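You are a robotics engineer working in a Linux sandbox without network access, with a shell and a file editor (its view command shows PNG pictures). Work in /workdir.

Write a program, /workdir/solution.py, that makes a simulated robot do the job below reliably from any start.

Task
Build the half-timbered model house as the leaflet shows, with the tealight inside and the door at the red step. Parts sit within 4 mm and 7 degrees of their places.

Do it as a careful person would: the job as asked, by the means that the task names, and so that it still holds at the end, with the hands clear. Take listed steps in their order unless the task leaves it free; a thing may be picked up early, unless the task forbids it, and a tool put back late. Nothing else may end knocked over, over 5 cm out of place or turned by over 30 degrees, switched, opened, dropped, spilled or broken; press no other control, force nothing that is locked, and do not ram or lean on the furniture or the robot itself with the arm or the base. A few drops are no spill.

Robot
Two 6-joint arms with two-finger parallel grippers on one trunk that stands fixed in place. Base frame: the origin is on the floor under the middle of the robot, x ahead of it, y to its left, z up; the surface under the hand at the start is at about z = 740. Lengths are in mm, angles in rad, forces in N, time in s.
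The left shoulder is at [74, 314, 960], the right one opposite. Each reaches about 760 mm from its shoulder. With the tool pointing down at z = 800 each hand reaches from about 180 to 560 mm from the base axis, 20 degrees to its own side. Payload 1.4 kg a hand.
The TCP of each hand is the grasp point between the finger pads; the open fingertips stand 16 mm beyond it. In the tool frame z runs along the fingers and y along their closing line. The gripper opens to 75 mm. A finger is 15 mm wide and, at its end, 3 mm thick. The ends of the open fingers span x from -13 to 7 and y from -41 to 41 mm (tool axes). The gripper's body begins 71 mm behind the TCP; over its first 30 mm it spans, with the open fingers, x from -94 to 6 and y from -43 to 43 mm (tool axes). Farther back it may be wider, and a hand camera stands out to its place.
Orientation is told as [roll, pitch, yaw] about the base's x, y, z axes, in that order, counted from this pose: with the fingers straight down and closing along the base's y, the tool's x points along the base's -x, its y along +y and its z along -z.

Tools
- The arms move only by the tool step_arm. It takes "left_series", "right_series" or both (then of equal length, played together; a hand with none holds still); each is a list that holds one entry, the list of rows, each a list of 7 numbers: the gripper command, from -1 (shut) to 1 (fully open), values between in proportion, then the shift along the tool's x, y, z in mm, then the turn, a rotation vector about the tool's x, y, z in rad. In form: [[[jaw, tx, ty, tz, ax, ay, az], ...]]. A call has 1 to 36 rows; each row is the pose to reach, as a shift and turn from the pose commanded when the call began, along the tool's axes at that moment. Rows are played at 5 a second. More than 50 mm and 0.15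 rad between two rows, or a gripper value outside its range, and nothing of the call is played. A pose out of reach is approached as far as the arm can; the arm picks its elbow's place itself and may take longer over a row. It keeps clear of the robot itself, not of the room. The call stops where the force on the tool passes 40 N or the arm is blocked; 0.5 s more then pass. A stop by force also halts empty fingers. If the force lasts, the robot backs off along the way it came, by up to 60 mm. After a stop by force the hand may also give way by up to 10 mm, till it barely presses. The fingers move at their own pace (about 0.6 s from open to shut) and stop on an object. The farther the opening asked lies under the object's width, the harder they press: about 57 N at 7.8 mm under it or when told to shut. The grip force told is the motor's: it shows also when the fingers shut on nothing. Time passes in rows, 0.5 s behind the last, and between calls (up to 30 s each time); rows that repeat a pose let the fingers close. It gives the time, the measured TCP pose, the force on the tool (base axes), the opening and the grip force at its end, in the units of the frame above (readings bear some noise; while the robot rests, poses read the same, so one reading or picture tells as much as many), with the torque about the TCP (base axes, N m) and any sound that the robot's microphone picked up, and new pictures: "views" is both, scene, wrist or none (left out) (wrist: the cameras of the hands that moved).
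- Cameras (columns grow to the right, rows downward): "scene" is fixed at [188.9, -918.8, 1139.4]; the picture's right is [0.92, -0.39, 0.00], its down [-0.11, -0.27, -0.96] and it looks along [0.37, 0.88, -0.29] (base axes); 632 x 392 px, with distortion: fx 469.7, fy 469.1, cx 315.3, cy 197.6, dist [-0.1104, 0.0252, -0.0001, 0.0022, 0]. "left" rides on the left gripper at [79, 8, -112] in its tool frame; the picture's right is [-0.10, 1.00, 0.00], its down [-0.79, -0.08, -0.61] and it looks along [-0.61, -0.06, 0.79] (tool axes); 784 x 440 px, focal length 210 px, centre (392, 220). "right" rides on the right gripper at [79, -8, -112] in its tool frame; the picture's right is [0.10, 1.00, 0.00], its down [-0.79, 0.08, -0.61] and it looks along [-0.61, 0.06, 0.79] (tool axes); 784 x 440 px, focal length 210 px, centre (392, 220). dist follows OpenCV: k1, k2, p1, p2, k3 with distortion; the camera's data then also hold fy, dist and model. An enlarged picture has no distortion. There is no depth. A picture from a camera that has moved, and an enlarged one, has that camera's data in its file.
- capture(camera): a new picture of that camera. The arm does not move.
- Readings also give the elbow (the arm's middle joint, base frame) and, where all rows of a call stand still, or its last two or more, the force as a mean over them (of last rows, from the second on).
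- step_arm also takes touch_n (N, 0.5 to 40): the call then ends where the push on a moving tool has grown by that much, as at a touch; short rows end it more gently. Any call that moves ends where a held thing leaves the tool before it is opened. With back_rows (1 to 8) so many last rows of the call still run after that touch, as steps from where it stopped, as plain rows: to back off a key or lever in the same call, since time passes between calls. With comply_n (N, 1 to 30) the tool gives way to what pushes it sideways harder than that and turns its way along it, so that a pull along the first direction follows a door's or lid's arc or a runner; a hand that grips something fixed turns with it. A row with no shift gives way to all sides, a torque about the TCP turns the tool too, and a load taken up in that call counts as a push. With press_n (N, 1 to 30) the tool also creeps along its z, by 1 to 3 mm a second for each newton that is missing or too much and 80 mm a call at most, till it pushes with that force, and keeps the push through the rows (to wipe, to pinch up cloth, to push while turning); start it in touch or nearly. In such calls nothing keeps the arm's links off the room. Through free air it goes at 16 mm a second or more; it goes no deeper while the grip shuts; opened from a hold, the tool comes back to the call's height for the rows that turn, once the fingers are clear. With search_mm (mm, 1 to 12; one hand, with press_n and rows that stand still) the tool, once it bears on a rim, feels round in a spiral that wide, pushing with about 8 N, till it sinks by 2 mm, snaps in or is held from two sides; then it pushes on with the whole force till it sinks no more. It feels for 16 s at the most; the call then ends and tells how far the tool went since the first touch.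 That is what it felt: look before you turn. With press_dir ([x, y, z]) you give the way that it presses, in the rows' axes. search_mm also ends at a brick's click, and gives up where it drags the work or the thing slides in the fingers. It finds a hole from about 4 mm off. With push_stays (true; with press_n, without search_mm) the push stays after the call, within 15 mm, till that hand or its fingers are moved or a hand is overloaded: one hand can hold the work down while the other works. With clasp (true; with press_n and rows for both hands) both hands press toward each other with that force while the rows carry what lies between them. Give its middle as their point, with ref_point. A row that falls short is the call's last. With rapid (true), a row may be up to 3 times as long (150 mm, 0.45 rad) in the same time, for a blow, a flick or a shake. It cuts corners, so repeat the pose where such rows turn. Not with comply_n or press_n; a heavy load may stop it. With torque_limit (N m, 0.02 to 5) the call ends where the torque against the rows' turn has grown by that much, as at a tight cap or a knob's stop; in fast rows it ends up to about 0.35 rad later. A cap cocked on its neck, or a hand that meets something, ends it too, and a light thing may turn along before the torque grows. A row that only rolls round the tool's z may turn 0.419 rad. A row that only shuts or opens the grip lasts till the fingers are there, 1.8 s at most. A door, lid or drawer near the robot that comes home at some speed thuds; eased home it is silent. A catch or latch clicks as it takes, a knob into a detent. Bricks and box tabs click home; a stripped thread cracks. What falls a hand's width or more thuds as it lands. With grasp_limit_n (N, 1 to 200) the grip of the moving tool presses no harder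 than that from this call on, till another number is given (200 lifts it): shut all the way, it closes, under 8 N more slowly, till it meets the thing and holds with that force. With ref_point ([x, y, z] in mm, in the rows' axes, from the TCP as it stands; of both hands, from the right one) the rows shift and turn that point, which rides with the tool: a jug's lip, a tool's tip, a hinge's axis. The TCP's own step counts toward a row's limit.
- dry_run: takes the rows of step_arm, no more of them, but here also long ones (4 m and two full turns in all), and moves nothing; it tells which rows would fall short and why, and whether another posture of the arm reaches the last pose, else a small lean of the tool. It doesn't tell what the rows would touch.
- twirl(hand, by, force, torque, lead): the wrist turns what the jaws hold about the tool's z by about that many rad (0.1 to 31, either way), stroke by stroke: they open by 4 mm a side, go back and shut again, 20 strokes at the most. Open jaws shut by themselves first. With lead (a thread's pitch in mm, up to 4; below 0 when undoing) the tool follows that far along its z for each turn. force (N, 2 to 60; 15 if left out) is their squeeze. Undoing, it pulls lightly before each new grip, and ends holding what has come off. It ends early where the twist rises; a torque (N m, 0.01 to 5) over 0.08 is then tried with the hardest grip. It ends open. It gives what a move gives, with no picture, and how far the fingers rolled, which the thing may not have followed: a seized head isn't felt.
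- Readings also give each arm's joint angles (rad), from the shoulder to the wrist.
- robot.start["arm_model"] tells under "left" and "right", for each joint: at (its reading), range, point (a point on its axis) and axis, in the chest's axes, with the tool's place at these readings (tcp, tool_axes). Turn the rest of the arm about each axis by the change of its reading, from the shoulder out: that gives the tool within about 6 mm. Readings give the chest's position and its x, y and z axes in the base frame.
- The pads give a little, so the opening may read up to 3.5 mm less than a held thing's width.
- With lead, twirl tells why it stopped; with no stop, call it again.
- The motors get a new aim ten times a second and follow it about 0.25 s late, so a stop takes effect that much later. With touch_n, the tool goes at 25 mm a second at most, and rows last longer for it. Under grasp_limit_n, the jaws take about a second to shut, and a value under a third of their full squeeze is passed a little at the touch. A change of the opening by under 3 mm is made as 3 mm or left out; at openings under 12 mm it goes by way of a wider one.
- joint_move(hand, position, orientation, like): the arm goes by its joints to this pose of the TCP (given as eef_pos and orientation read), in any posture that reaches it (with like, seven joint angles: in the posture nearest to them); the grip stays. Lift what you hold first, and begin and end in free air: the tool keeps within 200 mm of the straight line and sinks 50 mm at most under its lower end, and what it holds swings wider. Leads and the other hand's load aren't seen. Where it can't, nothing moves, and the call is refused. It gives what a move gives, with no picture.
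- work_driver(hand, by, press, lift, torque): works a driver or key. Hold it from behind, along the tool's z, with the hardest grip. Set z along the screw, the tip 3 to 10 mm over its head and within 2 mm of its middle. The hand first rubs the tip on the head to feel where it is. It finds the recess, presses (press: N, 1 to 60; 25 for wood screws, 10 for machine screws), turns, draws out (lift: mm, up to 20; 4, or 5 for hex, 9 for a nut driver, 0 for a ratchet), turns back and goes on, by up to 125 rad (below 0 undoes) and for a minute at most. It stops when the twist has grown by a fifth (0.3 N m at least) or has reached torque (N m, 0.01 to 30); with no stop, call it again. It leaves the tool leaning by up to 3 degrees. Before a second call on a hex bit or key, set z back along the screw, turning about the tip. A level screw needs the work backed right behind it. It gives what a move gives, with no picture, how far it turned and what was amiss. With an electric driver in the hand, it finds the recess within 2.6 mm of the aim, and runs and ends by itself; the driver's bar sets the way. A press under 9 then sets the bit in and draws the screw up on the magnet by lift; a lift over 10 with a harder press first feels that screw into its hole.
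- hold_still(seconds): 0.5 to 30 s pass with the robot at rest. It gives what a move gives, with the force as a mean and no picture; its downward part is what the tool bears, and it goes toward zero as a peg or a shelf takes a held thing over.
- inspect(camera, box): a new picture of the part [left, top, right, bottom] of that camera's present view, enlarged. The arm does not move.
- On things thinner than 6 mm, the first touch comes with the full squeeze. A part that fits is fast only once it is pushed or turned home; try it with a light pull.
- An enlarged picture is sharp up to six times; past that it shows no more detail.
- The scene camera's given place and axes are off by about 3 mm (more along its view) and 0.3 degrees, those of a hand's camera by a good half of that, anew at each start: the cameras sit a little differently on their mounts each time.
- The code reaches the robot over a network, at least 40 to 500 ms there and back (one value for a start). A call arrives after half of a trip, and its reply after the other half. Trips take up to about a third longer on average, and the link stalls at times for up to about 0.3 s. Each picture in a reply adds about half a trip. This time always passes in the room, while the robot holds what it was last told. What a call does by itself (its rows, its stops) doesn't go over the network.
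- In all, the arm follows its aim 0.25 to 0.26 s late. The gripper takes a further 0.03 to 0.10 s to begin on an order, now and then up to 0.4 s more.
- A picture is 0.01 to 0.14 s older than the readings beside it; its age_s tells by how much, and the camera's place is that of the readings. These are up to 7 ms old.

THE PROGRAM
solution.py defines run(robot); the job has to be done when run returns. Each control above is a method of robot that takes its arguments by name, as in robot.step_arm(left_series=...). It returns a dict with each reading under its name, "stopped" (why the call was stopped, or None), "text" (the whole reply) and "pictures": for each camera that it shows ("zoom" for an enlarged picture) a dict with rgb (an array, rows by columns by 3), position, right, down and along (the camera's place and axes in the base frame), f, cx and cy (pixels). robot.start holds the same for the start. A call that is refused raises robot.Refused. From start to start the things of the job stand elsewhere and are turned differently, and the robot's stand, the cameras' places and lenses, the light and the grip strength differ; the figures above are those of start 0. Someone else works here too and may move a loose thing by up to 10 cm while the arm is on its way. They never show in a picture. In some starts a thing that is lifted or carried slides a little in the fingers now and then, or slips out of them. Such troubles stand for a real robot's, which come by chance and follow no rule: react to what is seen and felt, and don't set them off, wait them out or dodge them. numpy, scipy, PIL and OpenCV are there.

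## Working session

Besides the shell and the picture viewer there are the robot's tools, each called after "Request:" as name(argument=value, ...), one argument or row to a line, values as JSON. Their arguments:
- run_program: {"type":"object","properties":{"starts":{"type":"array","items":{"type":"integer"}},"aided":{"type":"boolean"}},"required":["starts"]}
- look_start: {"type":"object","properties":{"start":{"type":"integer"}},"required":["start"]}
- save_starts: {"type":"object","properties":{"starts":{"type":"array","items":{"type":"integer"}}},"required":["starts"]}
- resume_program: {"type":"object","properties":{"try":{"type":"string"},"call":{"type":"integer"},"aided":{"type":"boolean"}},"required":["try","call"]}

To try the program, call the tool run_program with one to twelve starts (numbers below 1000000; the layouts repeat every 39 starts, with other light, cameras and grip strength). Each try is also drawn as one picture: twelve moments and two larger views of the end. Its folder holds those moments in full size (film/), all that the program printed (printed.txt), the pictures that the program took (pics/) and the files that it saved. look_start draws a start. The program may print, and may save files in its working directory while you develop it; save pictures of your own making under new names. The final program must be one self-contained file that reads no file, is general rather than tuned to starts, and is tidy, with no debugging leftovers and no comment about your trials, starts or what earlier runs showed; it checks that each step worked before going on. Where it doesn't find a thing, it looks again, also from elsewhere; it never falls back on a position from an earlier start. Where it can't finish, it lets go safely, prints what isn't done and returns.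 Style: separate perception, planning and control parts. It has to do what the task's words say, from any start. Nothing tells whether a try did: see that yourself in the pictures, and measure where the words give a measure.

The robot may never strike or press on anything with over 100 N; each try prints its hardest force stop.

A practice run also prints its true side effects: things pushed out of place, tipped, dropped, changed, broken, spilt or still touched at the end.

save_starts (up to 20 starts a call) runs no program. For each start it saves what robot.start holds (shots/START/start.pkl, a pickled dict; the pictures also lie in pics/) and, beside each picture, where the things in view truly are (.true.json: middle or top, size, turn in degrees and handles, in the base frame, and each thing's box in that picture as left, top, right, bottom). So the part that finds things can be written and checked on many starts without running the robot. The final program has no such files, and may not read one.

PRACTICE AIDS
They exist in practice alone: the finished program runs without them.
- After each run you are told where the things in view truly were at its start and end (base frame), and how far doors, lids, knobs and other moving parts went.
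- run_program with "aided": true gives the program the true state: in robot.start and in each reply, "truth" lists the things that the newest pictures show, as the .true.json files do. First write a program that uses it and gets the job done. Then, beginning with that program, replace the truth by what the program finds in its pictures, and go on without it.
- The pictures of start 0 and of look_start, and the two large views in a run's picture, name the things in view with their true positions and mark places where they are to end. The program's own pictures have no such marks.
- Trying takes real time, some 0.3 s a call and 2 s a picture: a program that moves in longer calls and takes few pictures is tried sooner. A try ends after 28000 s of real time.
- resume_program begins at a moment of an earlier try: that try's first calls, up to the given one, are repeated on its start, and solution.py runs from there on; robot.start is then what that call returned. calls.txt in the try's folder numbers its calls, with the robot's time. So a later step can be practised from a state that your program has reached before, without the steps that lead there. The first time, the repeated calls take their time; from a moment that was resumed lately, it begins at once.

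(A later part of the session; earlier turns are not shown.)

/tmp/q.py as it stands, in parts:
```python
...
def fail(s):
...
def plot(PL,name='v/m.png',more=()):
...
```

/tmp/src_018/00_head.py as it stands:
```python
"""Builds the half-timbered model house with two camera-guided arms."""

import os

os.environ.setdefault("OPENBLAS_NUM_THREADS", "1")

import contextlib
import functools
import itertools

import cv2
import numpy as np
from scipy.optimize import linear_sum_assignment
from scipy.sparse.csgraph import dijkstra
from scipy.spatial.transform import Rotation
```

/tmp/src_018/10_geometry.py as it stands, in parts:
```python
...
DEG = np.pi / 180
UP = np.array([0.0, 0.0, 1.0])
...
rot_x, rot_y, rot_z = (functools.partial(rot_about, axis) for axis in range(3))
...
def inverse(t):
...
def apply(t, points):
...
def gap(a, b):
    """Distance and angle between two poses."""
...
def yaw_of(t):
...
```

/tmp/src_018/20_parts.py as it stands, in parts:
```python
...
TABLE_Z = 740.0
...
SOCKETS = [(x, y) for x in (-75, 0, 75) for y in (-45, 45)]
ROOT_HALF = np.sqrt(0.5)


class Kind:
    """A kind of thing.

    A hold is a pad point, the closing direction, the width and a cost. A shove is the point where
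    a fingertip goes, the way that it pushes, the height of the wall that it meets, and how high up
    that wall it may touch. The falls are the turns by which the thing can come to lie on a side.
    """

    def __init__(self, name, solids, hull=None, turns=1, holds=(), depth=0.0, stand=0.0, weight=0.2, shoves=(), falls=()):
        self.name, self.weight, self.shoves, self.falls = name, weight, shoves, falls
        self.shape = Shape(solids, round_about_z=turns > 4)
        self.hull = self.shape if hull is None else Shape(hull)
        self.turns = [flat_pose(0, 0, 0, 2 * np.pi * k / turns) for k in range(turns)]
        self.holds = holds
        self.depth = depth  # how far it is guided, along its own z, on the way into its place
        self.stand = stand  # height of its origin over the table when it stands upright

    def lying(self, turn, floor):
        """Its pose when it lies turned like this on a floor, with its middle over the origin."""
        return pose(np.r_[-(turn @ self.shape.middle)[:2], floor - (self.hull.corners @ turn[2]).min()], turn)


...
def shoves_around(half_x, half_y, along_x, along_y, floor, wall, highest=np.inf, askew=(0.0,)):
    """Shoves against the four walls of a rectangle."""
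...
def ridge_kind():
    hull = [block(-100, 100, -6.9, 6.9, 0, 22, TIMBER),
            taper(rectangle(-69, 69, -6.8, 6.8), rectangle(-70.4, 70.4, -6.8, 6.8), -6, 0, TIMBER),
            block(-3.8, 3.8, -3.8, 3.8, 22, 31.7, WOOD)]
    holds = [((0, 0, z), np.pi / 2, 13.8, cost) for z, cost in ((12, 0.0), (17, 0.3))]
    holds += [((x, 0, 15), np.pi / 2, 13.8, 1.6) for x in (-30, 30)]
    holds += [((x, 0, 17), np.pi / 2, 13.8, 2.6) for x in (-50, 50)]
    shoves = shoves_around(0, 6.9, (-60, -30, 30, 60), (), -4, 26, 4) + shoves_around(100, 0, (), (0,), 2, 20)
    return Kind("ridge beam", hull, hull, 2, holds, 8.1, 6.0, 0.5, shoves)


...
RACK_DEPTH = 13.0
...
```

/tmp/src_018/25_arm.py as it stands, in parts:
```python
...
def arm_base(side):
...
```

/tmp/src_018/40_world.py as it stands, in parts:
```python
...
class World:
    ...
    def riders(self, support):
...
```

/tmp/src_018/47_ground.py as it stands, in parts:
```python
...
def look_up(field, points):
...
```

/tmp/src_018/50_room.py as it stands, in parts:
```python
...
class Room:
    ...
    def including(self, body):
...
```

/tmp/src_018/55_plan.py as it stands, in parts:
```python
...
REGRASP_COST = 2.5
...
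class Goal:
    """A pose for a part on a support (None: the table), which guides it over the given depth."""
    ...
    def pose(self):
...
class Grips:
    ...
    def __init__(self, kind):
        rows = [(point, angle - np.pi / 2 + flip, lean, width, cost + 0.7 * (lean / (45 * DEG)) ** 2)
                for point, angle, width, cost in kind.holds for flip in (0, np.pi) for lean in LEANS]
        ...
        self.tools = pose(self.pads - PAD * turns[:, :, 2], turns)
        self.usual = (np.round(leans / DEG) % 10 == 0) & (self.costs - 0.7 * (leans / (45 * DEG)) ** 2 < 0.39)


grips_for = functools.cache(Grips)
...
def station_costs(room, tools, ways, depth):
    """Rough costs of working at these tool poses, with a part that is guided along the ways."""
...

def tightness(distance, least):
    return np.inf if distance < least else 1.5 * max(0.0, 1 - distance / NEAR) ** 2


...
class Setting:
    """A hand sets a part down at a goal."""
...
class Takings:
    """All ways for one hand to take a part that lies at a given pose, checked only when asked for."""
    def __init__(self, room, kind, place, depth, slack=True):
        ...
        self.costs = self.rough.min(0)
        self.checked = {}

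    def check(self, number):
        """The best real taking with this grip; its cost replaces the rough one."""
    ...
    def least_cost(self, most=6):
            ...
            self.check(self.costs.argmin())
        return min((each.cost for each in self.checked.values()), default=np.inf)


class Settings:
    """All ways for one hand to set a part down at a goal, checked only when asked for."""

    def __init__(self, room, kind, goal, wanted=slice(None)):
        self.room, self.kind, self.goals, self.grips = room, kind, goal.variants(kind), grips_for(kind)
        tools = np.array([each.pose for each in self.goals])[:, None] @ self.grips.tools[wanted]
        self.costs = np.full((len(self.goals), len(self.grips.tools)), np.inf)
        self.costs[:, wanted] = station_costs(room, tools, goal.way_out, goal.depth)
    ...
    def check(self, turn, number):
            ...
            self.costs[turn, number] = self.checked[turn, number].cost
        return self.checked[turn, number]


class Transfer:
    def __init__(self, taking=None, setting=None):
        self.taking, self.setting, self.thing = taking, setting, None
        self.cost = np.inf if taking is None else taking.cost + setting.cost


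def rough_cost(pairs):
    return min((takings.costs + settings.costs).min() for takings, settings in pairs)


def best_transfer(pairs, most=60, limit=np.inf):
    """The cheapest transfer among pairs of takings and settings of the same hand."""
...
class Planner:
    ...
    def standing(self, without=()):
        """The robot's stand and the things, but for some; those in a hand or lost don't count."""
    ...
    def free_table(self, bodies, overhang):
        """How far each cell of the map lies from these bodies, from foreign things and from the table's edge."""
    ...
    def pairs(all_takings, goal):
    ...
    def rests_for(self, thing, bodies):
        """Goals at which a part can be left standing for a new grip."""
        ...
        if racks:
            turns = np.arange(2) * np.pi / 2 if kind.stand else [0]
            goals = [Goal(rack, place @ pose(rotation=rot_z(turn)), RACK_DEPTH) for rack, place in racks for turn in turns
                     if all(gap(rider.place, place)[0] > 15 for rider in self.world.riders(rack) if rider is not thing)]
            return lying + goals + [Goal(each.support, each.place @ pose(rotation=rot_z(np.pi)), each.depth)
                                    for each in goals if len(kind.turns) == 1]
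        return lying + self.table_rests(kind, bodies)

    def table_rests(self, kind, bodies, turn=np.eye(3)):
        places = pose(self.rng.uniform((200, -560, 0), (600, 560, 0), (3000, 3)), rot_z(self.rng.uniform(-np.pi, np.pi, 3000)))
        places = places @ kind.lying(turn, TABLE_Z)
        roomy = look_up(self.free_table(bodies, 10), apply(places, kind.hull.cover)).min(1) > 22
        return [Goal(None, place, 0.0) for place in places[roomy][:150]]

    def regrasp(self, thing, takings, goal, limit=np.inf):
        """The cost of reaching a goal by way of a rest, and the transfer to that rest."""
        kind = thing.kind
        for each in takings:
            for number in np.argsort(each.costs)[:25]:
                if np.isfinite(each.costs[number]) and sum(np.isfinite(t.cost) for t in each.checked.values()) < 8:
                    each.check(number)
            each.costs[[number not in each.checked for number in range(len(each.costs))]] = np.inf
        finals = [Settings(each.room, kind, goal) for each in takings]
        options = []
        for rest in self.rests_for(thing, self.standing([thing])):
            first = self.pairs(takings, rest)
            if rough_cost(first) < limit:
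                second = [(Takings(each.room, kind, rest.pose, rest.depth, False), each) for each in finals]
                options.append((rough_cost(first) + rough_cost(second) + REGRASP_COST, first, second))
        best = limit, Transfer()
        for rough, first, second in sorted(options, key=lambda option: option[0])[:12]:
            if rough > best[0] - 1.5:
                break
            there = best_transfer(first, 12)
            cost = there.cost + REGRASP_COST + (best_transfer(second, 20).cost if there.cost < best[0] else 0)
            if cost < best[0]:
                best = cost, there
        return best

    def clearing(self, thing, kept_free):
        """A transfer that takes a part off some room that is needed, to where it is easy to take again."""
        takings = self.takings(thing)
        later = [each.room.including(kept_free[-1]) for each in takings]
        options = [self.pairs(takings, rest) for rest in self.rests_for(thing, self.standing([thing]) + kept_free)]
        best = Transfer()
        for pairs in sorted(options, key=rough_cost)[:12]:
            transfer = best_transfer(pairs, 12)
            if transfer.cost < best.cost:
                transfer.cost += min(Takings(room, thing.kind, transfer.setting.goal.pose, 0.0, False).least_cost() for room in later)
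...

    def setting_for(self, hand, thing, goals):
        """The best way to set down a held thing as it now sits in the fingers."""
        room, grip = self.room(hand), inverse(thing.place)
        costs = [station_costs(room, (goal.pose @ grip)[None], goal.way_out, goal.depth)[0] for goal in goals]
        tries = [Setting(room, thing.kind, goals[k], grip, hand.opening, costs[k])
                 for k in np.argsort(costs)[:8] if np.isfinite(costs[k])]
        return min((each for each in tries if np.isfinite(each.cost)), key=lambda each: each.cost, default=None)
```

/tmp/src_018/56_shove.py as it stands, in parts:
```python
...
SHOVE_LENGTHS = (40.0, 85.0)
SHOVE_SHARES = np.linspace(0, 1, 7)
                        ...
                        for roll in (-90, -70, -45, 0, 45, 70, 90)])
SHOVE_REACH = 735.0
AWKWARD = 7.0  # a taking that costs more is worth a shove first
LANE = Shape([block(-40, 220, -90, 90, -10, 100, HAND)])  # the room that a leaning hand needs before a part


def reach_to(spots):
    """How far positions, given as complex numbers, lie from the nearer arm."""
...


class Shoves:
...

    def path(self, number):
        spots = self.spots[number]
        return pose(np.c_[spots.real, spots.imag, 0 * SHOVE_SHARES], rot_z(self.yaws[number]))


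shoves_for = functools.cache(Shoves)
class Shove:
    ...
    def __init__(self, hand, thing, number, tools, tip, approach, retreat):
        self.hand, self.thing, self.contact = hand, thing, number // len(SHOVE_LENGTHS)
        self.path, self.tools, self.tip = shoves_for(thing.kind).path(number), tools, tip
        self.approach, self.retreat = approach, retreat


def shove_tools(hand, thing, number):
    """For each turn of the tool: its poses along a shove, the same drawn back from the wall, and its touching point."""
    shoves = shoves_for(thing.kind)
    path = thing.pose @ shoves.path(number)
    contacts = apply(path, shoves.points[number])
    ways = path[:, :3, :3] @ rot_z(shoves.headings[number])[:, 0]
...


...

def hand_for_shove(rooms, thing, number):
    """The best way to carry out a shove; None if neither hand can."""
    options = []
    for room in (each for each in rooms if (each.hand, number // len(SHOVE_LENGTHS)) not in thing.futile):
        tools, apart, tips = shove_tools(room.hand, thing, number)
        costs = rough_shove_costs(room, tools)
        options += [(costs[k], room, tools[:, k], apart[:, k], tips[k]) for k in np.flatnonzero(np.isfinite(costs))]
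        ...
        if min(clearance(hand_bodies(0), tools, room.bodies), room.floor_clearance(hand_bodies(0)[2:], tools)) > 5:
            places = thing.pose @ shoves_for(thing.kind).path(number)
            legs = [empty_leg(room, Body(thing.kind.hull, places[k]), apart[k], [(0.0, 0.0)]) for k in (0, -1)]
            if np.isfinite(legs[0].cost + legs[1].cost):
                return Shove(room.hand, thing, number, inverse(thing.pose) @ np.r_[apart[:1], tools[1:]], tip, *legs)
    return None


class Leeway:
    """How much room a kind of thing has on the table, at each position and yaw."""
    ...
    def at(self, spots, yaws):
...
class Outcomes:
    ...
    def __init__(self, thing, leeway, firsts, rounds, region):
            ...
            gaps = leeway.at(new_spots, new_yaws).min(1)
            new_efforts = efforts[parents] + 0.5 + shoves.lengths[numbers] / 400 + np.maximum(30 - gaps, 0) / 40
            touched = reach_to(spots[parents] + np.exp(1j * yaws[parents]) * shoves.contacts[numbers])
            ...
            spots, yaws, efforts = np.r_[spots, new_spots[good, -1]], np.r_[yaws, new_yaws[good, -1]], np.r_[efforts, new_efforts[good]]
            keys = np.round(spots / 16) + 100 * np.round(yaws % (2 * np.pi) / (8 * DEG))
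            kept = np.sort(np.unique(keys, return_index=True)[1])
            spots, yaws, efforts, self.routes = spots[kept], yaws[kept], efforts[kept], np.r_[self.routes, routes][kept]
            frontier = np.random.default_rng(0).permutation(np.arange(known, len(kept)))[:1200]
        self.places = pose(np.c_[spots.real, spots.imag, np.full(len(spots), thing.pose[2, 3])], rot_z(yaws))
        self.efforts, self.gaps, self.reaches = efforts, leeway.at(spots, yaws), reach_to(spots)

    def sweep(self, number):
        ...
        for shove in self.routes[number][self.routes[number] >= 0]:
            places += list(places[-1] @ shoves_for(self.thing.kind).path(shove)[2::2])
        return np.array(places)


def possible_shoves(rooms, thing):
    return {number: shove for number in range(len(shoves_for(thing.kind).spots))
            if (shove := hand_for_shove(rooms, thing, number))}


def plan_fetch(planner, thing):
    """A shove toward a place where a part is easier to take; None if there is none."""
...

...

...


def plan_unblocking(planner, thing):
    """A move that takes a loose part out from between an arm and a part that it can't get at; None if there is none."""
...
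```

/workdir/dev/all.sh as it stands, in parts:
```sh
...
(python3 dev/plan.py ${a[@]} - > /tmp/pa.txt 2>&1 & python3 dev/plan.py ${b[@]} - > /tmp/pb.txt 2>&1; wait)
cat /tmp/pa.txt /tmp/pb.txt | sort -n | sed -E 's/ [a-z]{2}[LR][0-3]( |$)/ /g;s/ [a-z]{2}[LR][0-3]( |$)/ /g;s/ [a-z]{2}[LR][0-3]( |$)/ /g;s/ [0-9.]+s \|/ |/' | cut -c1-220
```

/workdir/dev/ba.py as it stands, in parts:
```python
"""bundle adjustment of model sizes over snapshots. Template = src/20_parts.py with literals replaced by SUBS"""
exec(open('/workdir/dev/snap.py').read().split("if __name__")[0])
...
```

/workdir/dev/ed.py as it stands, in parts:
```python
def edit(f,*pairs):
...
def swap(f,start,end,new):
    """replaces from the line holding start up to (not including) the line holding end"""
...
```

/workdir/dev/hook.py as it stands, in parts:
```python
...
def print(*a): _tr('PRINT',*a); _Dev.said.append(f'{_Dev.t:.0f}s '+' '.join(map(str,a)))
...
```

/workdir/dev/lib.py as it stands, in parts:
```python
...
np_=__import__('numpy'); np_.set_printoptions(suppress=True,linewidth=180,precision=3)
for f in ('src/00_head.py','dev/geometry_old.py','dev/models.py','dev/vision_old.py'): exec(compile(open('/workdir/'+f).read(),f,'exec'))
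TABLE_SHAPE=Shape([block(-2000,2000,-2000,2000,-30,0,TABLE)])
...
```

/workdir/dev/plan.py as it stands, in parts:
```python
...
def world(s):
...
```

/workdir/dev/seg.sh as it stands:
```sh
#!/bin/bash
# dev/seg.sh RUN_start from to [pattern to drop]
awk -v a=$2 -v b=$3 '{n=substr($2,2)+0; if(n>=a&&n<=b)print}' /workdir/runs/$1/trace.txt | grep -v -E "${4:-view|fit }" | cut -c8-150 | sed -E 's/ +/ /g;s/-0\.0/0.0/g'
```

```bash
cd /workdir; cat dev/ed.py; python3 - <<'E'
exec(open('dev/ed.py').read())
swap('src/55_plan.py','    def table_rests(self','    def setting_for(self','''    def table_rests(self, kind, bodies, turn=np.eye(3)):
        places = pose(self.rng.uniform((200, -600, 0), (660, 600, 0), (12000, 3)), rot_z(self.rng.uniform(-np.pi, np.pi, 12000)))
        places = places @ kind.lying(turn, TABLE_Z)
        roomy = look_up(self.free_table(bodies, 10), apply(places, kind.hull.cover)).min(1) > 22
        return [Goal(None, place, 0.0) for place in places[roomy][:2500]]

    def shortlist(self, costs, count):
        """The numbers of some low costs: the lowest first, and then more and more widely picked ones."""
        luck = self.rng.gumbel(size=len(costs))
        picks = np.concatenate([np.argsort(costs - weight * luck)[:count // 3] for weight in (0, 0.3, 1)])
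        return [number for number in dict.fromkeys(picks) if np.isfinite(costs[number])]

    def regrasp(self, thing, takings, goal, limit=np.inf):
        """The cost of reaching a goal by way of one rest, or else of two, and the transfer to the first."""
        kind, rests = thing.kind, self.rests_for(thing, self.standing([thing]))
        grips, rooms = grips_for(kind), [each.room for each in takings]
        finals = [Settings(room, kind, goal) for room in rooms]
        there = least_at_rests(rooms, kind, rests, [each.narrowed() for each in takings])
        onward = least_at_rests(rooms, kind, rests, [each.narrowed() + grips.costs for each in finals]) + REGRASP_COST
        best = limit, Transfer()
        for k in self.shortlist(there + onward, 18):
            if there[k] + onward[k] < best[0] - 1.5:
                first = best_transfer(self.pairs(takings, rests[k]), 12)
                second = [(Takings(each.room, kind, rests[k].pose, rests[k].depth, False), each) for each in finals]
                cost = first.cost + REGRASP_COST + (best_transfer(second, 20).cost if first.cost < best[0] else 0)
                best = min(best, (cost, first), key=lambda each: each[0])
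        if np.isinf(best[0]) and np.isfinite(there).any() and np.isfinite(onward).any():
            plain = np.hstack([costs_at_rests(room, kind, rests, grips.plain) + grips.costs[grips.plain] / 2 for room in rooms])
            onward = (plain + (plain + onward[:, None]).min(0)).min(1) + REGRASP_COST
            for k in self.shortlist(there + onward, 18):
                first = best_transfer(self.pairs(takings, rests[k]), 12)
                if np.isfinite(first.cost):
                    return first.cost + onward[k], first
        return best

    def clearing(self, thing, kept_free):
        """A transfer that takes a part off some room that is needed, to where it is easy to take again."""
        kind, takings = thing.kind, self.takings(thing)
        grips, rests = grips_for(kind), self.rests_for(thing, self.standing([thing]) + kept_free)
        later = [each.room.including(kept_free[-1]) for each in takings]
        there = least_at_rests([each.room for each in takings], kind, rests, [each.narrowed() for each in takings])
        again = least_at_rests(later, kind, rests, [np.where(grips.plain, grips.costs, np.inf)] * 2)
        best = Transfer()
        for k in self.shortlist(there + np.minimum(again, 8), 12):
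            transfer = best_transfer(self.pairs(takings, rests[k]), 12)
            if transfer.cost < best.cost:
                transfer.cost += min(Takings(room, kind, transfer.setting.goal.pose, 0.0, False).least_cost() for room in later)
                best = min(best, transfer, key=lambda each: each.cost)
        best.thing = thing
        return best if np.isfinite(best.cost) else None

''')
edit('src/55_plan.py',
('''        self.usual = (np.round(leans / DEG) % 10 == 0) & (self.costs - 0.7 * (leans / (45 * DEG)) ** 2 < 0.39)
''','''        self.usual = (np.round(leans / DEG) % 10 == 0) & (self.costs - 0.7 * (leans / (45 * DEG)) ** 2 < 0.39)
        self.plain = self.usual & (np.round(leans / DEG) % 20 == 0) & (np.round(rolls / DEG) % 45 == 0)
'''),
('''def tightness(distance, least):''','''def costs_at_rests(room, kind, rests, wanted):
    """Rough costs of working at each rest with each of the wanted grips."""
    places = np.reshape([rest.pose for rest in rests], (-1, 1, 4, 4))
    return station_costs(room, places @ grips_for(kind).tools[wanted], UP, 0)


def least_at_rests(rooms, kind, rests, grip_costs):
    """The least rough cost at each rest, given what each grip costs with each hand."""
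    return np.hstack([costs_at_rests(room, kind, rests, np.isfinite(costs)) + costs[np.isfinite(costs)]
                      for room, costs in zip(rooms, grip_costs)]).min(1, initial=np.inf)


def tightness(distance, least):'''),
('''        return min((each.cost for each in self.checked.values()), default=np.inf)
''','''        return min((each.cost for each in self.checked.values()), default=np.inf)

    def narrowed(self):
        """Drops all grips but some that pass the check, and gives the costs."""
        for number in np.argsort(self.costs)[:40]:
            if np.isfinite(self.costs[number]) and sum(np.isfinite(each.cost) for each in self.checked.values()) < 12:
                self.check(number)
        self.costs[[number not in self.checked for number in range(len(self.costs))]] = np.inf
        return self.costs
'''),
('''        return self.checked[turn, number]
''','''        return self.checked[turn, number]

    def narrowed(self):
        """Drops all grips but some that pass the check, and gives the least cost of each."""
        totals = self.costs + self.grips.costs
        for turn, number in zip(*np.unravel_index(np.argsort(totals, None)[:40], totals.shape)):
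            if np.isfinite(totals[turn, number]) and sum(np.isfinite(each.cost) for each in self.checked.values()) < 12:
                self.check(turn, number)
        self.costs = np.full_like(self.costs, np.inf)
        for key, setting in self.checked.items():
            self.costs[key] = setting.cost
        return self.costs.min(0)
'''),
('''            turns = np.arange(2) * np.pi / 2 if kind.stand else [0]
            goals = [Goal(rack, place @ pose(rotation=rot_z(turn)), RACK_DEPTH) for rack, place in racks for turn in turns
                     if all(gap(rider.place, place)[0] > 15 for rider in self.world.riders(rack) if rider is not thing)]
            return lying + goals + [Goal(each.support, each.place @ pose(rotation=rot_z(np.pi)), each.depth)
                                    for each in goals if len(kind.turns) == 1]
''','''            turns = np.arange(0, 4, 1 if kind.stand else 2) * np.pi / 2
            return lying + [Goal(rack, place @ pose(rotation=rot_z(turn)), RACK_DEPTH) for rack, place in racks for turn in turns
                            if all(gap(rider.place, place)[0] > 15 for rider in self.world.riders(rack) if rider is not thing)]
'''),
('''        costs = [station_costs(room, (goal.pose @ grip)[None], goal.way_out, goal.depth)[0] for goal in goals]
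        tries = [Setting(room, thing.kind, goals[k], grip, hand.opening, costs[k])
                 for k in np.argsort(costs)[:8] if np.isfinite(costs[k])]
''','''        costs = np.array([station_costs(room, (goal.pose @ grip)[None], goal.way_out, goal.depth)[0] for goal in goals])
        tries = [Setting(room, thing.kind, goals[k], grip, hand.opening, costs[k]) for k in self.shortlist(costs, 24)]
'''))

swap('src/56_shove.py','def plan_fetch(','def plan_unblocking(','''def rough_ease(rooms, kind, places):
    """A guess at what it costs to get a part from each of these places."""
    grips = grips_for(kind)
    tools = places[:, None] @ grips.tools[grips.usual]
    taking = np.min([(station_costs(room, tools, UP, 0) + grips.costs[grips.usual]).min(1) for room in rooms], 0)
    return np.minimum(taking, 5 + remoteness(places))


def plan_fetch(planner, thing):
    """The first of some shoves that bring a part to where it is easier to take; None if there are none."""
    if thing.support is not None or thing.pose[2, 2] < 0.99 or not thing.kind.shoves:
        return None
    kind, rooms = thing.kind, [planner.room(hand, [thing]) for hand in planner.world.hands]
    shoves, leeway = shoves_for(kind), Leeway(planner.free_table(planner.standing([thing]), 0), kind)
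    least_gap = min(leeway.at(spot_of(thing.pose), yaw_of(thing.pose)) - 3, 15)
    queue, order, seen, best = [], itertools.count(), set(), (np.inf, None)

    def visit(place, effort, first):
        taking = min(Takings(room, kind, place, 0.0).least_cost() for room in rooms)
        gaps = leeway.at(spot_of(place) + np.exp(1j * yaw_of(place)) * shoves.spots[:, 2::2], yaw_of(place) + shoves.yaws[:, 2::2]).min(1)
        numbers = np.flatnonzero(gaps >= least_gap)
        efforts = effort + 0.7 * (first is None) + shoves.efforts(numbers, gaps[numbers])
        for number, after, guess in zip(numbers, efforts, efforts + rough_ease(rooms, kind, place @ shoves.paths[numbers, -1])):
            heapq.heappush(queue, (guess, next(order), after, place, number, first))
        return min(best, (effort + min(taking, 12 + remoteness(place)), first), key=lambda each: each[0])

    best = visit(thing.pose, 0.0, None)
    for _ in range(MOST_FETCH_TRIES):
        if not queue or queue[0][0] > best[0] or len(seen) > MOST_FETCH_PLACES:
            break
        _, _, effort, before, number, first = heapq.heappop(queue)
        place = before @ shoves.paths[number, -1]
        key = pose_key(spot_of(place), yaw_of(place) * (not kind.shape.round_about_z))
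        if key not in seen and (shove := hand_for_shove(rooms, thing, before, number)):
            seen.add(key)
            best = visit(place, effort, first or shove)
    return best[1]


''')
edit('src/56_shove.py',
('''SHOVE_REACH = 735.0
''','''SHOVE_REACH = 735.0
MOST_FETCH_TRIES, MOST_FETCH_PLACES = 1500, 80
'''),
('''def reach_to(spots):''','''def spot_of(places):
    return places[..., 0, 3] + 1j * places[..., 1, 3]


def pose_key(spots, yaws):
    """Equal for poses on the table that are nearly the same."""
    return np.round(spots / 16) + 100 * np.round(yaws % (2 * np.pi) / (8 * DEG))


def remoteness(places):
    return np.maximum(reach_to(spot_of(places)) - 560, 0) / 14


def reach_to(spots):'''),
('''
    def path(self, number):
        spots = self.spots[number]
        return pose(np.c_[spots.real, spots.imag, 0 * SHOVE_SHARES], rot_z(self.yaws[number]))
''','''        self.paths = pose(np.stack([self.spots.real, self.spots.imag, 0 * self.yaws], -1), rot_z(self.yaws))

    def efforts(self, numbers, gaps):
        return 0.5 + self.lengths[numbers] / 400 + np.maximum(30 - gaps, 0) / 40
'''),
('shoves_for(thing.kind).path(number), tools, tip','shoves_for(thing.kind).paths[number], tools, tip'),
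('''def shove_tools(hand, thing, number):''','''def shove_tools(hand, kind, place, number):'''),
('''    shoves = shoves_for(thing.kind)
    path = thing.pose @ shoves.path(number)
''','''    shoves = shoves_for(kind)
    path = place @ shoves.paths[number]
'''),
('''def hand_for_shove(rooms, thing, number):
    """The best way to carry out a shove; None if neither hand can."""
    options = []
    for room in (each for each in rooms if (each.hand, number // len(SHOVE_LENGTHS)) not in thing.futile):
        tools, apart, tips = shove_tools(room.hand, thing, number)
''','''def hand_for_shove(rooms, thing, place, number):
    """The best way to carry out a shove on a thing at a given pose; None if neither hand can."""
    shoves, options = shoves_for(thing.kind), []
    for room in rooms:
        distance = np.linalg.norm((apply(place, shoves.points[number]) - arm_base(room.hand.side))[:2])
        if distance > SHOVE_REACH + 30 or (room.hand, number // len(SHOVE_LENGTHS)) in thing.futile:
            continue
        tools, apart, tips = shove_tools(room.hand, thing.kind, place, number)
'''),
('''            places = thing.pose @ shoves_for(thing.kind).path(number)
''','''            places = place @ shoves.paths[number]
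'''),
('inverse(thing.pose) @ np.r_[apart','inverse(place) @ np.r_[apart'),
('''efforts[parents] + 0.5 + shoves.lengths[numbers] / 400 + np.maximum(30 - gaps, 0) / 40''','''efforts[parents] + shoves.efforts(numbers, gaps)'''),
('''            keys = np.round(spots / 16) + 100 * np.round(yaws % (2 * np.pi) / (8 * DEG))
            kept = np.sort(np.unique(keys, return_index=True)[1])
''','''            kept = np.sort(np.unique(pose_key(spots, yaws), return_index=True)[1])
'''),
('self.efforts, self.gaps, self.reaches = efforts, leeway.at(spots, yaws), reach_to(spots)','self.efforts, self.gaps = efforts, leeway.at(spots, yaws)'),
('shoves_for(self.thing.kind).path(shove)[2::2]','shoves_for(self.thing.kind).paths[shove, 2::2]'),
('hand_for_shove(rooms, thing, number))}','hand_for_shove(rooms, thing, thing.pose, number))}'))
edit('src/00_head.py',('import functools\n','import functools\nimport heapq\n'))
E
(for s in 2 4 11 25 35; do python3 dev/plan.py $s > /tmp/p$s.txt 2>&1; done & for s in 3 6 16 32; do python3 dev/plan.py $s > /tmp/p$s.txt 2>&1; done; wait); tail -qn1 /tmp/p{2,3,4,6,11,16,25,32,35}.txt | sed -E 's/ [a-z]{2}[LR][0-3]( |$)/ /g;s/ [a-z]{2}[LR][0-3]( |$)/ /g;s/ [a-z]{2}[LR][0-3]( |$)/ /g' | cut -c1-250
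```

```text
def edit(f,*pairs):
    f='/workdir/'+f; s=open(f).read()
    for a,b in pairs:
        assert s.count(a)==1,(f,a,s.count(a))
        s=s.replace(a,b)
    open(f,'w').write(s)
def swap(f,start,end,new):
    """replaces from the line holding start up to (not including) the line holding end"""
    f='/workdir/'+f; s=open(f).read(); assert s.count(start)==1,(start,s.count(start)); i=s.rfind('\n',0,s.index(start))+1
    j=len(s) if end is None else s.rfind('\n',0,s.index(end,i+len(start)))+1
    open(f,'w').write(s[:i]+new+s[j:])
2: (449,59,-30)->(350,73,-15) ll 22s | plL1 gaR8~45 riL6~45 ro>L1 36s
3: (419,6,-83)->(301,65,-78) lll 30s | plL1 gaR2 ro>L6~45 ro>R0 44s
4: (456,-27,-85)->(320,72,-94) rrl 21s | ro>L4~15 **tealight ['(635,147,-76)']** plL1 gaR6~45 riL4 ro>R0 39s
6: (436,16,-95)->(302,73,-90) lll 30s | teL4 plL1 gaR6~45 ro>L2!32 ro>R0 45s
11: (373,-45,107)->(331,66,110) lrrrll 28s | plL1 gaR1 riL8~45 ro>R1 35s
16: (377,-117,-164)->(330,-56,170) rr 22s | plL1 tiR0!3 riR6~45 ro>L3 34s
25: (438,-8,-177)->(310,156,177) rll 15s | plL1 gaR1 ro>R1 **ridge beam ['(733,-154,90)']** roL1!15 25s
32: (574,-96,-88)->(316,-80,-89) [ti]rrrr 34s | ri>R6~45 **tealight ['(763,-45,152)']** plL1 gaR6~30 roR6~45 ro>L7~45 46s
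35: (431,27,-17)->(359,25,-6) l 8s | plL1 gaR4~15 ro>L9~45!13 ro>R0 chR6~30 15s
```

```bash
cd /workdir; head -8 /tmp/p2.txt; diff /tmp/src_018/56_shove.py src/56_shove.py | head -90; grep -E "shove ridge|FAIL" /tmp/p25.txt | cut -c1-150
```

```text
site (322,112,-5) 8.4
  shove plinth left (413,70,-26) lean 10
site (321,99,-2) 15.3
  shove plinth left (350,73,-15) lean 0
site (350,73,-15) 22.3
[-0.41  0.29  1.68  1.22  1.05 -0.32] [354.37 352.5  951.77] [ 262.41  407.05 1037.76]
[-0.41 -0.15  1.78  1.15  0.82 -0.82] [ 350.11 -326.19 1047.39] [ 250.97 -421.18 1062.97]
tealight      left  (647,209,-139)    -> (350,73,164)       cost 1.1+0.9 lean 30/30 slack 0 routes 3,3 dip 0,0 1.6s 
13a14
> MOST_FETCH_TRIES, MOST_FETCH_PLACES = 1500, 80
17a19,31
> def spot_of(places):
>     return places[..., 0, 3] + 1j * places[..., 1, 3]
> 
> 
> def pose_key(spots, yaws):
>     """Equal for poses on the table that are nearly the same."""
>     return np.round(spots / 16) + 100 * np.round(yaws % (2 * np.pi) / (8 * DEG))
> 
> 
> def remoteness(places):
>     return np.maximum(reach_to(spot_of(places)) - 560, 0) / 14
> 
> 
34a49
>         self.paths = pose(np.stack([self.spots.real, self.spots.imag, 0 * self.yaws], -1), rot_z(self.yaws))
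36,38c51,52
<     def path(self, number):
<         spots = self.spots[number]
<         return pose(np.c_[spots.real, spots.imag, 0 * SHOVE_SHARES], rot_z(self.yaws[number]))
---
>     def efforts(self, numbers, gaps):
>         return 0.5 + self.lengths[numbers] / 400 + np.maximum(30 - gaps, 0) / 40
49c63
<         self.path, self.tools, self.tip = shoves_for(thing.kind).path(number), tools, tip
---
>         self.path, self.tools, self.tip = shoves_for(thing.kind).paths[number], tools, tip
53c67
< def shove_tools(hand, thing, number):
---
> def shove_tools(hand, kind, place, number):
55,56c69,70
<     shoves = shoves_for(thing.kind)
<     path = thing.pose @ shoves.path(number)
---
>     shoves = shoves_for(kind)
>     path = place @ shoves.paths[number]
76,80c90,97
< def hand_for_shove(rooms, thing, number):
<     """The best way to carry out a shove; None if neither hand can."""
<     options = []
<     for room in (each for each in rooms if (each.hand, number // len(SHOVE_LENGTHS)) not in thing.futile):
<         tools, apart, tips = shove_tools(room.hand, thing, number)
---
> def hand_for_shove(rooms, thing, place, number):
>     """The best way to carry out a shove on a thing at a given pose; None if neither hand can."""
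>     shoves, options = shoves_for(thing.kind), []
>     for room in rooms:
>         distance = np.linalg.norm((apply(place, shoves.points[number]) - arm_base(room.hand.side))[:2])
>         if distance > SHOVE_REACH + 30 or (room.hand, number // len(SHOVE_LENGTHS)) in thing.futile:
>             continue
>         tools, apart, tips = shove_tools(room.hand, thing.kind, place, number)
85c102
<             places = thing.pose @ shoves_for(thing.kind).path(number)
---
>             places = place @ shoves.paths[number]
88c105
<                 return Shove(room.hand, thing, number, inverse(thing.pose) @ np.r_[apart[:1], tools[1:]], tip, *legs)
---
>                 return Shove(room.hand, thing, number, inverse(place) @ np.r_[apart[:1], tools[1:]], tip, *legs)
124c141
<             new_efforts = efforts[parents] + 0.5 + shoves.lengths[numbers] / 400 + np.maximum(30 - gaps, 0) / 40
---
>             new_efforts = efforts[parents] + shoves.efforts(numbers, gaps)
132,133c149
<             keys = np.round(spots / 16) + 100 * np.round(yaws % (2 * np.pi) / (8 * DEG))
<             kept = np.sort(np.unique(keys, return_index=True)[1])
---
>             kept = np.sort(np.unique(pose_key(spots, yaws), return_index=True)[1])
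137c153
<         self.efforts, self.gaps, self.reaches = efforts, leeway.at(spots, yaws), reach_to(spots)
---
>         self.efforts, self.gaps = efforts, leeway.at(spots, yaws)
143c159
<             places += list(places[-1] @ shoves_for(self.thing.kind).path(shove)[2::2])
---
>             places += list(places[-1] @ shoves_for(self.thing.kind).paths[shove, 2::2])
149c165,173
<             if (shove := hand_for_shove(rooms, thing, number))}
---
>             if (shove := hand_for_shove(rooms, thing, thing.pose, number))}
> 
> 
> def rough_ease(rooms, kind, places):
>     """A guess at what it costs to get a part from each of these places."""
>     grips = grips_for(kind)
>     tools = places[:, None] @ grips.tools[grips.usual]
>     taking = np.min([(station_costs(room, tools, UP, 0) + grips.costs[grips.usual]).min(1) for room in rooms], 0)
  FAIL ridge beam (733,-154,90) left rough 0 approach 0 good [] set 80 80 [23, 24, 25, 26, 27, 28, 29, 30] 
  FAIL ridge beam (733,-154,90) right rough 0 approach 0 good [] set 80 45 [13, 21, 22, 23, 24, 25, 26, 27] 
```

```bash
cd /workdir; grep -A14 -E "TAKE ridge.*grip \[[-0-9.]+ [-0-9.]+ (2[6-9]|3[0-9])" runs/01[5-7]_start*/trace.txt | grep -v -E "view|fit " | cut -c6-190 | head -40; grep -h -E "TAKE.*slack (30|45)" -A22 runs/01[6-8]_start*/trace.txt | grep -E "TAKE|jaw 0|work|PRINT" | cut -c8-130 | grep -A2 TAKE | grep -v "^--" | head -60
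```

```text
017_start16/trace.txt:1121.7 c578 TAKE ridge beam right (650,-33,746 y-83) cost 2.4 lean 45 slack 0 grip [0.0 0.0 34.5] cpu 127
017_start16/trace.txt-1127.8 c579   travel right 3 [648 -32 824] w 31.2
017_start16/trace.txt-1130.3 c581   glide miss [3.2 1.0 6.5] w 31.2
017_start16/trace.txt-1133.6 c583   settle miss [1.0 0.2 1.3] [0.2 -0.4 -0.2] sag [0.0 -0.0 0.4]
017_start16/trace.txt-1135.0 c584   jaw 0 -> 6.8 grip 56.8
017_start16/trace.txt-1136.9 c585   glide miss [0.5 0.5 -4.3] w 6.8
017_start16/trace.txt-1136.9 c585 SET ridge beam (332,-69,923 y-5) cost 0.2 lean 46 
017_start16/trace.txt-1141.8 c586   travel right 3 [334 -72 1002] w 6.8

017_start17/trace.txt: 969.6 c536 TAKE ridge beam left (652,4,746 y-114) cost 2.5 lean 45 slack 0 grip [0.0 0.0 34.5] cpu 130
017_start17/trace.txt- 975.6 c537   travel right 2 [309 -322 1019] w 74.6
017_start17/trace.txt- 979.5 c538   travel left 2 [648 7 825] w 31.1
017_start17/trace.txt- 981.7 c540   glide miss [2.0 -0.2 3.7] w 31.1
017_start17/trace.txt- 984.7 c542   settle miss [-0.1 1.7 -0.6] [0.1 0.1 0.3] sag [0.1 -0.0 0.4]
017_start17/trace.txt- 986.0 c543   jaw 0 -> 6.8 grip 52.0
017_start17/trace.txt- 987.8 c544   glide miss [0.0 0.1 -3.0] w 6.8
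017_start17/trace.txt- 987.8 c544 SET ridge beam (331,-3,924 y178) cost 0.2 lean 45 
017_start17/trace.txt- 991.3 c545   travel left 3 [334 1 1000] w 6.8

017_start38/trace.txt:1263.0 c665 TAKE ridge beam left (673,76,746 y82) cost 2.5 lean 45 slack 0 grip [0.0 0.0 34.5] cpu 159
017_start38/trace.txt-1269.9 c666   travel left 3 [670 75 874] w 31.4
017_start38/trace.txt-1273.5 c668   glide miss [3.5 -0.0 6.7] w 31.4
017_start38/trace.txt-1279.3 c671   settle miss [0.5 -1.3 1.6] [-0.0 -0.2 0.2] sag [-0.1 0.1 0.4]
017_start38/trace.txt-1280.7 c672   jaw 0 -> 6.6 grip 56.0
017_start38/trace.txt-1283.1 c673   glide miss [-1.6 1.8 -5.5] w 6.6
017_start38/trace.txt-1283.1 c673 SET ridge beam (377,102,923 y25) cost 0.2 lean 45 
017_start38/trace.txt-1287.2 c674   travel left 3 [377 105 1002] w 6.6
c468 TAKE gable right (731,-414,740 y151) cost 6.0 lean 65 slack 30 grip [0.0 0.0 50.0] cpu 116
c475   jaw 0 -> 7.2 grip 49.5
c450 TAKE gable right (721,-102,740 y179) cost 6.3 lean 60 slack 45 grip [0.0 0.0 50.0] cpu 116
c458   jaw 0 -> 7.2 grip 55.5
c720 TAKE roof half left (639,321,745 y-97) cost 6.1 lean 20 slack 45 grip [0.0 -4.7 16.5] cpu 202
c728   jaw 0 -> 0.0 grip 40.9
c730 PRINT Setback: the roof half isn't where it was.
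c732 TAKE roof half left (597,299,745 y-115) cost 0.2 lean 20 slack 0 grip [0.0 -4.7 16.5] cpu 203
```

```bash
cd /workdir; python3 - <<'E'
exec(open('/workdir/dev/q.py').read())
ims=[]
for s in (25,32):
    W,PL,t,gp=fail(s); im=plot(PL); ims.append(im[:600,250:1100])
    rooms=[PL.room(h,[t]) for h in W.hands]; S=shoves_for(t.kind)
    for n,sh in possible_shoves(rooms,t).items(): print(s,n,S.points[n],round(S.headings[n]/DEG),sh.hand.name,(t.pose@sh.path[-1])[:2,3].round(),round(yaw_of(t.pose@sh.path[-1])/DEG))
W,PL,t,gp=fail(4);rooms=[PL.room(h,[t]) for h in W.hands]; S=shoves_for(t.kind)
for n,sh in possible_shoves(rooms,t).items(): print(4,n,S.points[n],round(S.headings[n]/DEG),sh.hand.name,(t.pose@sh.path[-1])[:2,3].round(),round(yaw_of(t.pose@sh.path[-1])/DEG))
cv2.imwrite('v/m.png',np.hstack(ims))
E
```

```text
25 16 [-100.    0.    2.] 0 right [ 733. -115.] 90
25 17 [-100.    0.    2.] 0 right [733. -70.] 90
25 18 [100.   0.   2.] 180 right [ 734. -195.] 90
25 19 [100.   0.   2.] 180 right [ 734. -240.] 90
32 22 [18.35 -4.92  9.  ] 165 right [779. -60.] 152
32 24 [19. -0.  9.] 180 right [783. -56.] 152
32 26 [18.35  4.92  9.  ] 195 right [785. -50.] 152
32 28 [16.45  9.5   9.  ] 210 right [785. -45.] 152
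32 30 [13.44 13.44  9.  ] 225 right [784. -39.] 152
32 32 [ 9.5  16.45  9.  ] 240 right [782. -34.] 152
32 34 [ 4.92 18.35  9.  ] 255 right [778. -29.] 152
32 36 [ 0. 19.  9.] 270 right [774. -26.] 152
32 38 [-4.92 18.35  9.  ] 285 right [768. -24.] 152
32 40 [-9.5  16.45  9.  ] 300 right [763. -24.] 152
```

View /workdir/v/m.png

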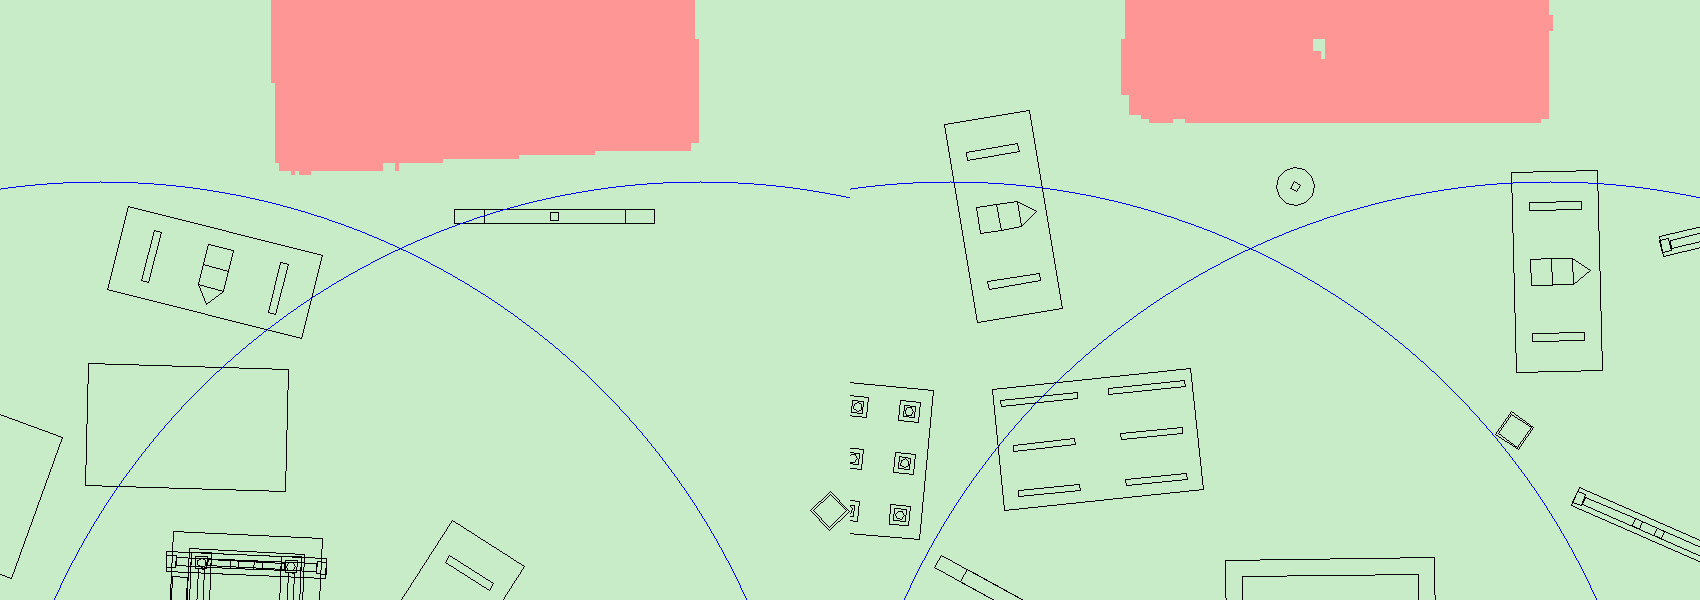

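```bash
cd /workdir; dev/seg.sh 017_start16 585 615 | head -14;  dev/seg.sh 017_start17 545 570 | head -12; dev/seg.sh 017_start38 674 700 | head -12; grep -h -E "TAKE.*slack (15|30|45)" runs/018_start*/trace.txt | cut -c8-130
```

```text
c585 glide miss [0.5 0.5 -4.3] w 6.8
c585 SET ridge beam (332,-69,923 y-5) cost 0.2 lean 46 
c586 travel right 3 [334 -72 1002] w 6.8
c588 work [2.5 4.0 38.0][4.1 -0.4 -0.2] seat [0.4 -0.3] sd [0.17 0.45 0.17 0.45 0.10 0.21]
c589 settle miss [-0.1 1.0 0.2] [0.1 0.0 0.1] sag [0.0 -0.1 0.4]
c591 work [-0.3 0.5 15.3][-0.4 0.0 0.2] seat [0.4 -0.4] sd [0.13 0.31 0.13 0.36 0.08 0.16]
c592 press 13 to 3.1 f0 [-0.3 1.1 3.9][0.2 -0.2 0.1] aim [0.0 0.0] [0.0 0.0] w 6.8
c593 press 6 to -1.5 f0.0 [0.1 2.1 0.8][0.5 -0.5 0.1] aim [0.0 0.0] [0.0 0.0] w 6.8
c594 press 6 to -1.5 f1.5 [-0.4 2.0 0.0][0.5 -0.2 0.2] aim [0.0 0.0] [0.0 0.0] w 6.8
c596 jaw 26 -> 25.6 grip 0.1
c597 glide miss [-0.2 0.4 0.9] w 25.6
c599 PRINT Setback: the ridge beam stands 2.3 mm and 7 degrees off.
c599 TAKE ridge beam right (334,-66,923 y-5) cost 0.1 lean 12 slack 0 grip [0.0 0.0 12.0] cpu 133
c600 travel right 3 [326 -73 984] w 37.6
c545 travel left 3 [334 1 1000] w 6.8
c547 work [-1.6 4.1 36.1][3.5 0.3 0.5] seat [-0.6 -1.1] sd [0.17 0.36 0.16 0.41 0.10 0.19]
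c548 settle miss [0.2 -0.5 2.4] [0.0 -0.3 0.0] sag [0.1 0.0 0.3]
c550 work [0.3 -5.9 21.2][7.9 -0.1 -0.6] seat [-0.6 -1.1] sd [0.15 0.61 0.44 0.51 0.10 0.15]
c551 press 13 to 3.1 f0 [-2.6 4.0 14.0][1.6 1.0 0.1] aim [0.0 0.0] [0.0 0.0] w 6.8
c553 work [-2.0 11.1 8.2][7.5 0.4 -0.2] seat [-0.7 -1.1] sd [0.13 0.27 0.15 0.50 0.08 0.13]
c554 press 13 to 3.1 f0 [-0.8 -0.7 8.2][0.4 0.6 0.2] aim [0.0 0.0] [0.8 -2.5] w 6.8
c556 work [-1.0 -1.1 6.8][1.5 0.3 0.2] seat [-0.6 -1.1] sd [0.13 0.22 0.15 0.37 0.07 0.11]
c557 press 13 to 3.1 f0 [-0.2 -0.3 6.6][0.3 0.5 0.3] aim [-0.3 0.2] [1.2 -2.0] w 6.8
c559 work [0.6 0.3 5.9][1.0 0.2 0.0] seat [-0.6 -1.1] sd [0.12 0.21 0.15 0.33 0.07 0.10]
c560 press 13 to 3.1 f0 [0.7 -0.5 6.8][0.3 0.3 0.2] aim [0.1 0.3] [0.9 -2.1] w 6.8
c562 work [0.5 -1.0 6.4][0.5 0.2 0.3] seat [-0.6 -1.1] sd [0.12 0.21 0.15 0.32 0.07 0.10]
c674 travel left 3 [377 105 1002] w 6.6
c676 work [1.8 -3.9 36.7][-1.7 0.0 0.4] seat [-0.5 -0.3] sd [0.19 0.37 0.17 0.47 0.10 0.17]
c677 settle miss [-0.7 -0.2 0.8] [0.0 0.2 0.1] sag [-0.1 0.1 0.3]
c679 work [-1.5 -1.9 14.5][-7.2 0.0 0.3] seat [-0.5 -0.2] sd [0.14 0.33 0.17 0.59 0.08 0.13]
c680 press 13 to 3.1 f0 [0.0 -1.6 6.7][-0.2 -0.1 0.1] aim [0.0 0.0] [0.0 0.0] w 6.6
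c682 work [-0.8 -2.0 7.7][-3.4 0.0 0.0] seat [-0.5 -0.1] sd [0.14 0.27 0.15 0.31 0.07 0.11]
c683 press 13 to 3.1 f0 [0.9 -0.9 6.4][-0.4 -0.5 0.0] aim [0.0 0.0] [0.3 0.8] w 6.6
c685 work [0.5 -1.1 6.6][-0.4 -0.4 0.3] seat [-0.4 0.0] sd [0.13 0.25 0.15 0.30 0.07 0.10]
c686 press 13 to 3.1 f0 [0.8 -0.7 6.8][-0.5 -0.5 0.1] aim [-0.3 0.2] [0.1 1.3] w 6.6
c688 work [0.5 -0.9 7.2][-0.8 -0.3 0.3] seat [-0.3 0.1] sd [0.13 0.25 0.15 0.29 0.07 0.10]
c689 press 13 to 3.1 f0 [0.5 -0.2 6.8][-0.6 -0.4 -0.1] aim [0.1 0.3] [-0.2 1.7] w 6.6
c691 work [0.1 -0.4 7.4][-0.6 -0.2 0.0] seat [-0.3 0.2] sd [0.12 0.24 0.15 0.28 0.06 0.09]
c468 TAKE gable right (731,-414,740 y151) cost 6.0 lean 65 slack 30 grip [0.0 0.0 50.0] cpu 116
c450 TAKE gable right (721,-102,740 y179) cost 6.3 lean 60 slack 45 grip [0.0 0.0 50.0] cpu 116
c861 TAKE ridge beam left (673,-6,744 y-78) cost 6.8 lean 50 slack 15 grip [-50.0 0.0 17.0] cpu 251
c720 TAKE roof half left (639,321,745 y-97) cost 6.1 lean 20 slack 45 grip [0.0 -4.7 16.5] cpu 202
```

```bash
cd /workdir; grep -h -E "SET gable" -A40 runs/01[78]_start*/trace.txt | awk '/SET gable/{if(l)print l,n; l=$(NF-1)" "$NF; n=0; on=1} /DONE|PRINT/{on=0} on&&/press 13/{n++} END{print l,n}' | sort | uniq -c | sort -k3n | tr '\n' ';'; python3 - <<'E'
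exec(open('dev/ed.py').read())
edit('src/20_parts.py',
('''    A hold is a pad point, the closing direction, the width and a cost. A shove is the point where
    a fingertip goes, the way that it pushes, the height of the wall that it meets, and how high up
    that wall it may touch. The falls are the turns by which the thing can come to lie on a side.
''','''    A hold is a pad point, the closing direction, the width and a cost; from MAKESHIFT on, it only does
    for moving the thing about the table. A shove is the point where a fingertip goes, the way that it
    pushes, the height of the wall that it meets, and how high up that wall it may touch. The falls
    are the turns by which the thing can come to lie on a side.
'''),
('ROOT_HALF = np.sqrt(0.5)\n','ROOT_HALF = np.sqrt(0.5)\nMAKESHIFT = 3.1\n'),
('''    holds += [((x, 0, 17), np.pi / 2, 13.8, 2.6) for x in (-50, 50)]
    shoves = shoves_around(0, 6.9, (-60, -30, 30, 60), (), -4, 26, 4) + shoves_around(100, 0, (), (0,), 2, 20)
''','''    holds += [((x, 0, 17), np.pi / 2, 13.8, 2.6) for x in (-50, 50)]
    holds += [((0, 0, z), 0, 7.6, MAKESHIFT) for z in (32, 34.5)]
    shoves = shoves_around(0, 6.9, (-60, -30, 30, 60), (), -4, 26, 6) + shoves_around(100, 6.9, (-88, 88), (0,), 2, 20, 12)
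'''))
edit('src/55_plan.py',
('''        self.usual = (np.round(leans / DEG) % 10 == 0) & (self.costs - 0.7 * (leans / (45 * DEG)) ** 2 < 0.39)
''','''        self.makeshift = self.costs >= MAKESHIFT
        self.usual = (np.round(leans / DEG) % 10 == 0) & (self.costs < 0.39)
'''),
('''        self.plain = self.usual & (np.round(leans / DEG) % 20 == 0) & (np.round(rolls / DEG) % 45 == 0)
''','''        self.plain = self.usual & (np.round(leans / DEG) % 20 == 0) & (np.round(rolls / DEG) % 45 == 0)
        self.costs += 0.7 * (leans / (45 * DEG)) ** 2
'''),
('lean, width, cost + 0.7 * (lean / (45 * DEG)) ** 2)','lean, width, cost)'),
('''        self.checked = {}

    def check(self, turn, number):''','''        self.costs[:, self.grips.makeshift & goal.final] = np.inf
        self.checked = {}

    def check(self, turn, number):'''))
edit('src/56_shove.py',('AWKWARD = 7.0','AWKWARD = 5.0'))
E
dev/all.sh 25 11 2 16 32 31
```

```text
      1 60 REST 0;      1 64 REST 0;      1 lean 0 1;      1 lean 1 1;      1 lean 10 1;      1 lean 10 2;      1 lean 19 1;      1 lean 19 2;      5 lean 20 1;      5 lean 20 2;      2 lean 29 1;      1 lean 30 2;      3 lean 30 1;      2 lean 40 1;      2 lean 40 2;      1 lean 60 1;      3 lean 60 2;      1 lean 61 0;      1 lean 61 2;      2 lean 63 2;      1 lean 64 1;2: (449,59,-30)->(350,73,-15) ll | plL1 gaR8~45 riL6~45 ro>L1 35s
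11: (373,-45,107)->(331,66,110) lrrrll | plL1 gaR1 riL8~45 ro>R1 49s
16: (377,-117,-164)->(330,-56,170) rr | plL1 tiR0!3 riR6~45 ro>L3 25s
25: (438,-8,-177)->(310,156,177) rll | plL1 gaR1 ri>R4 40s
31: (461,-16,0)->(388,-39,10) l | ri>R4 te-s te-s plL1 gaR1 ro>R1 31s
32: (574,-96,-88)->(316,-80,-89) [ti]rrrr | ri>R4 **tealight ['(763,-45,152)']** plL1 gaR6~30 roR6~45 ro>L7~45!15 47s
```

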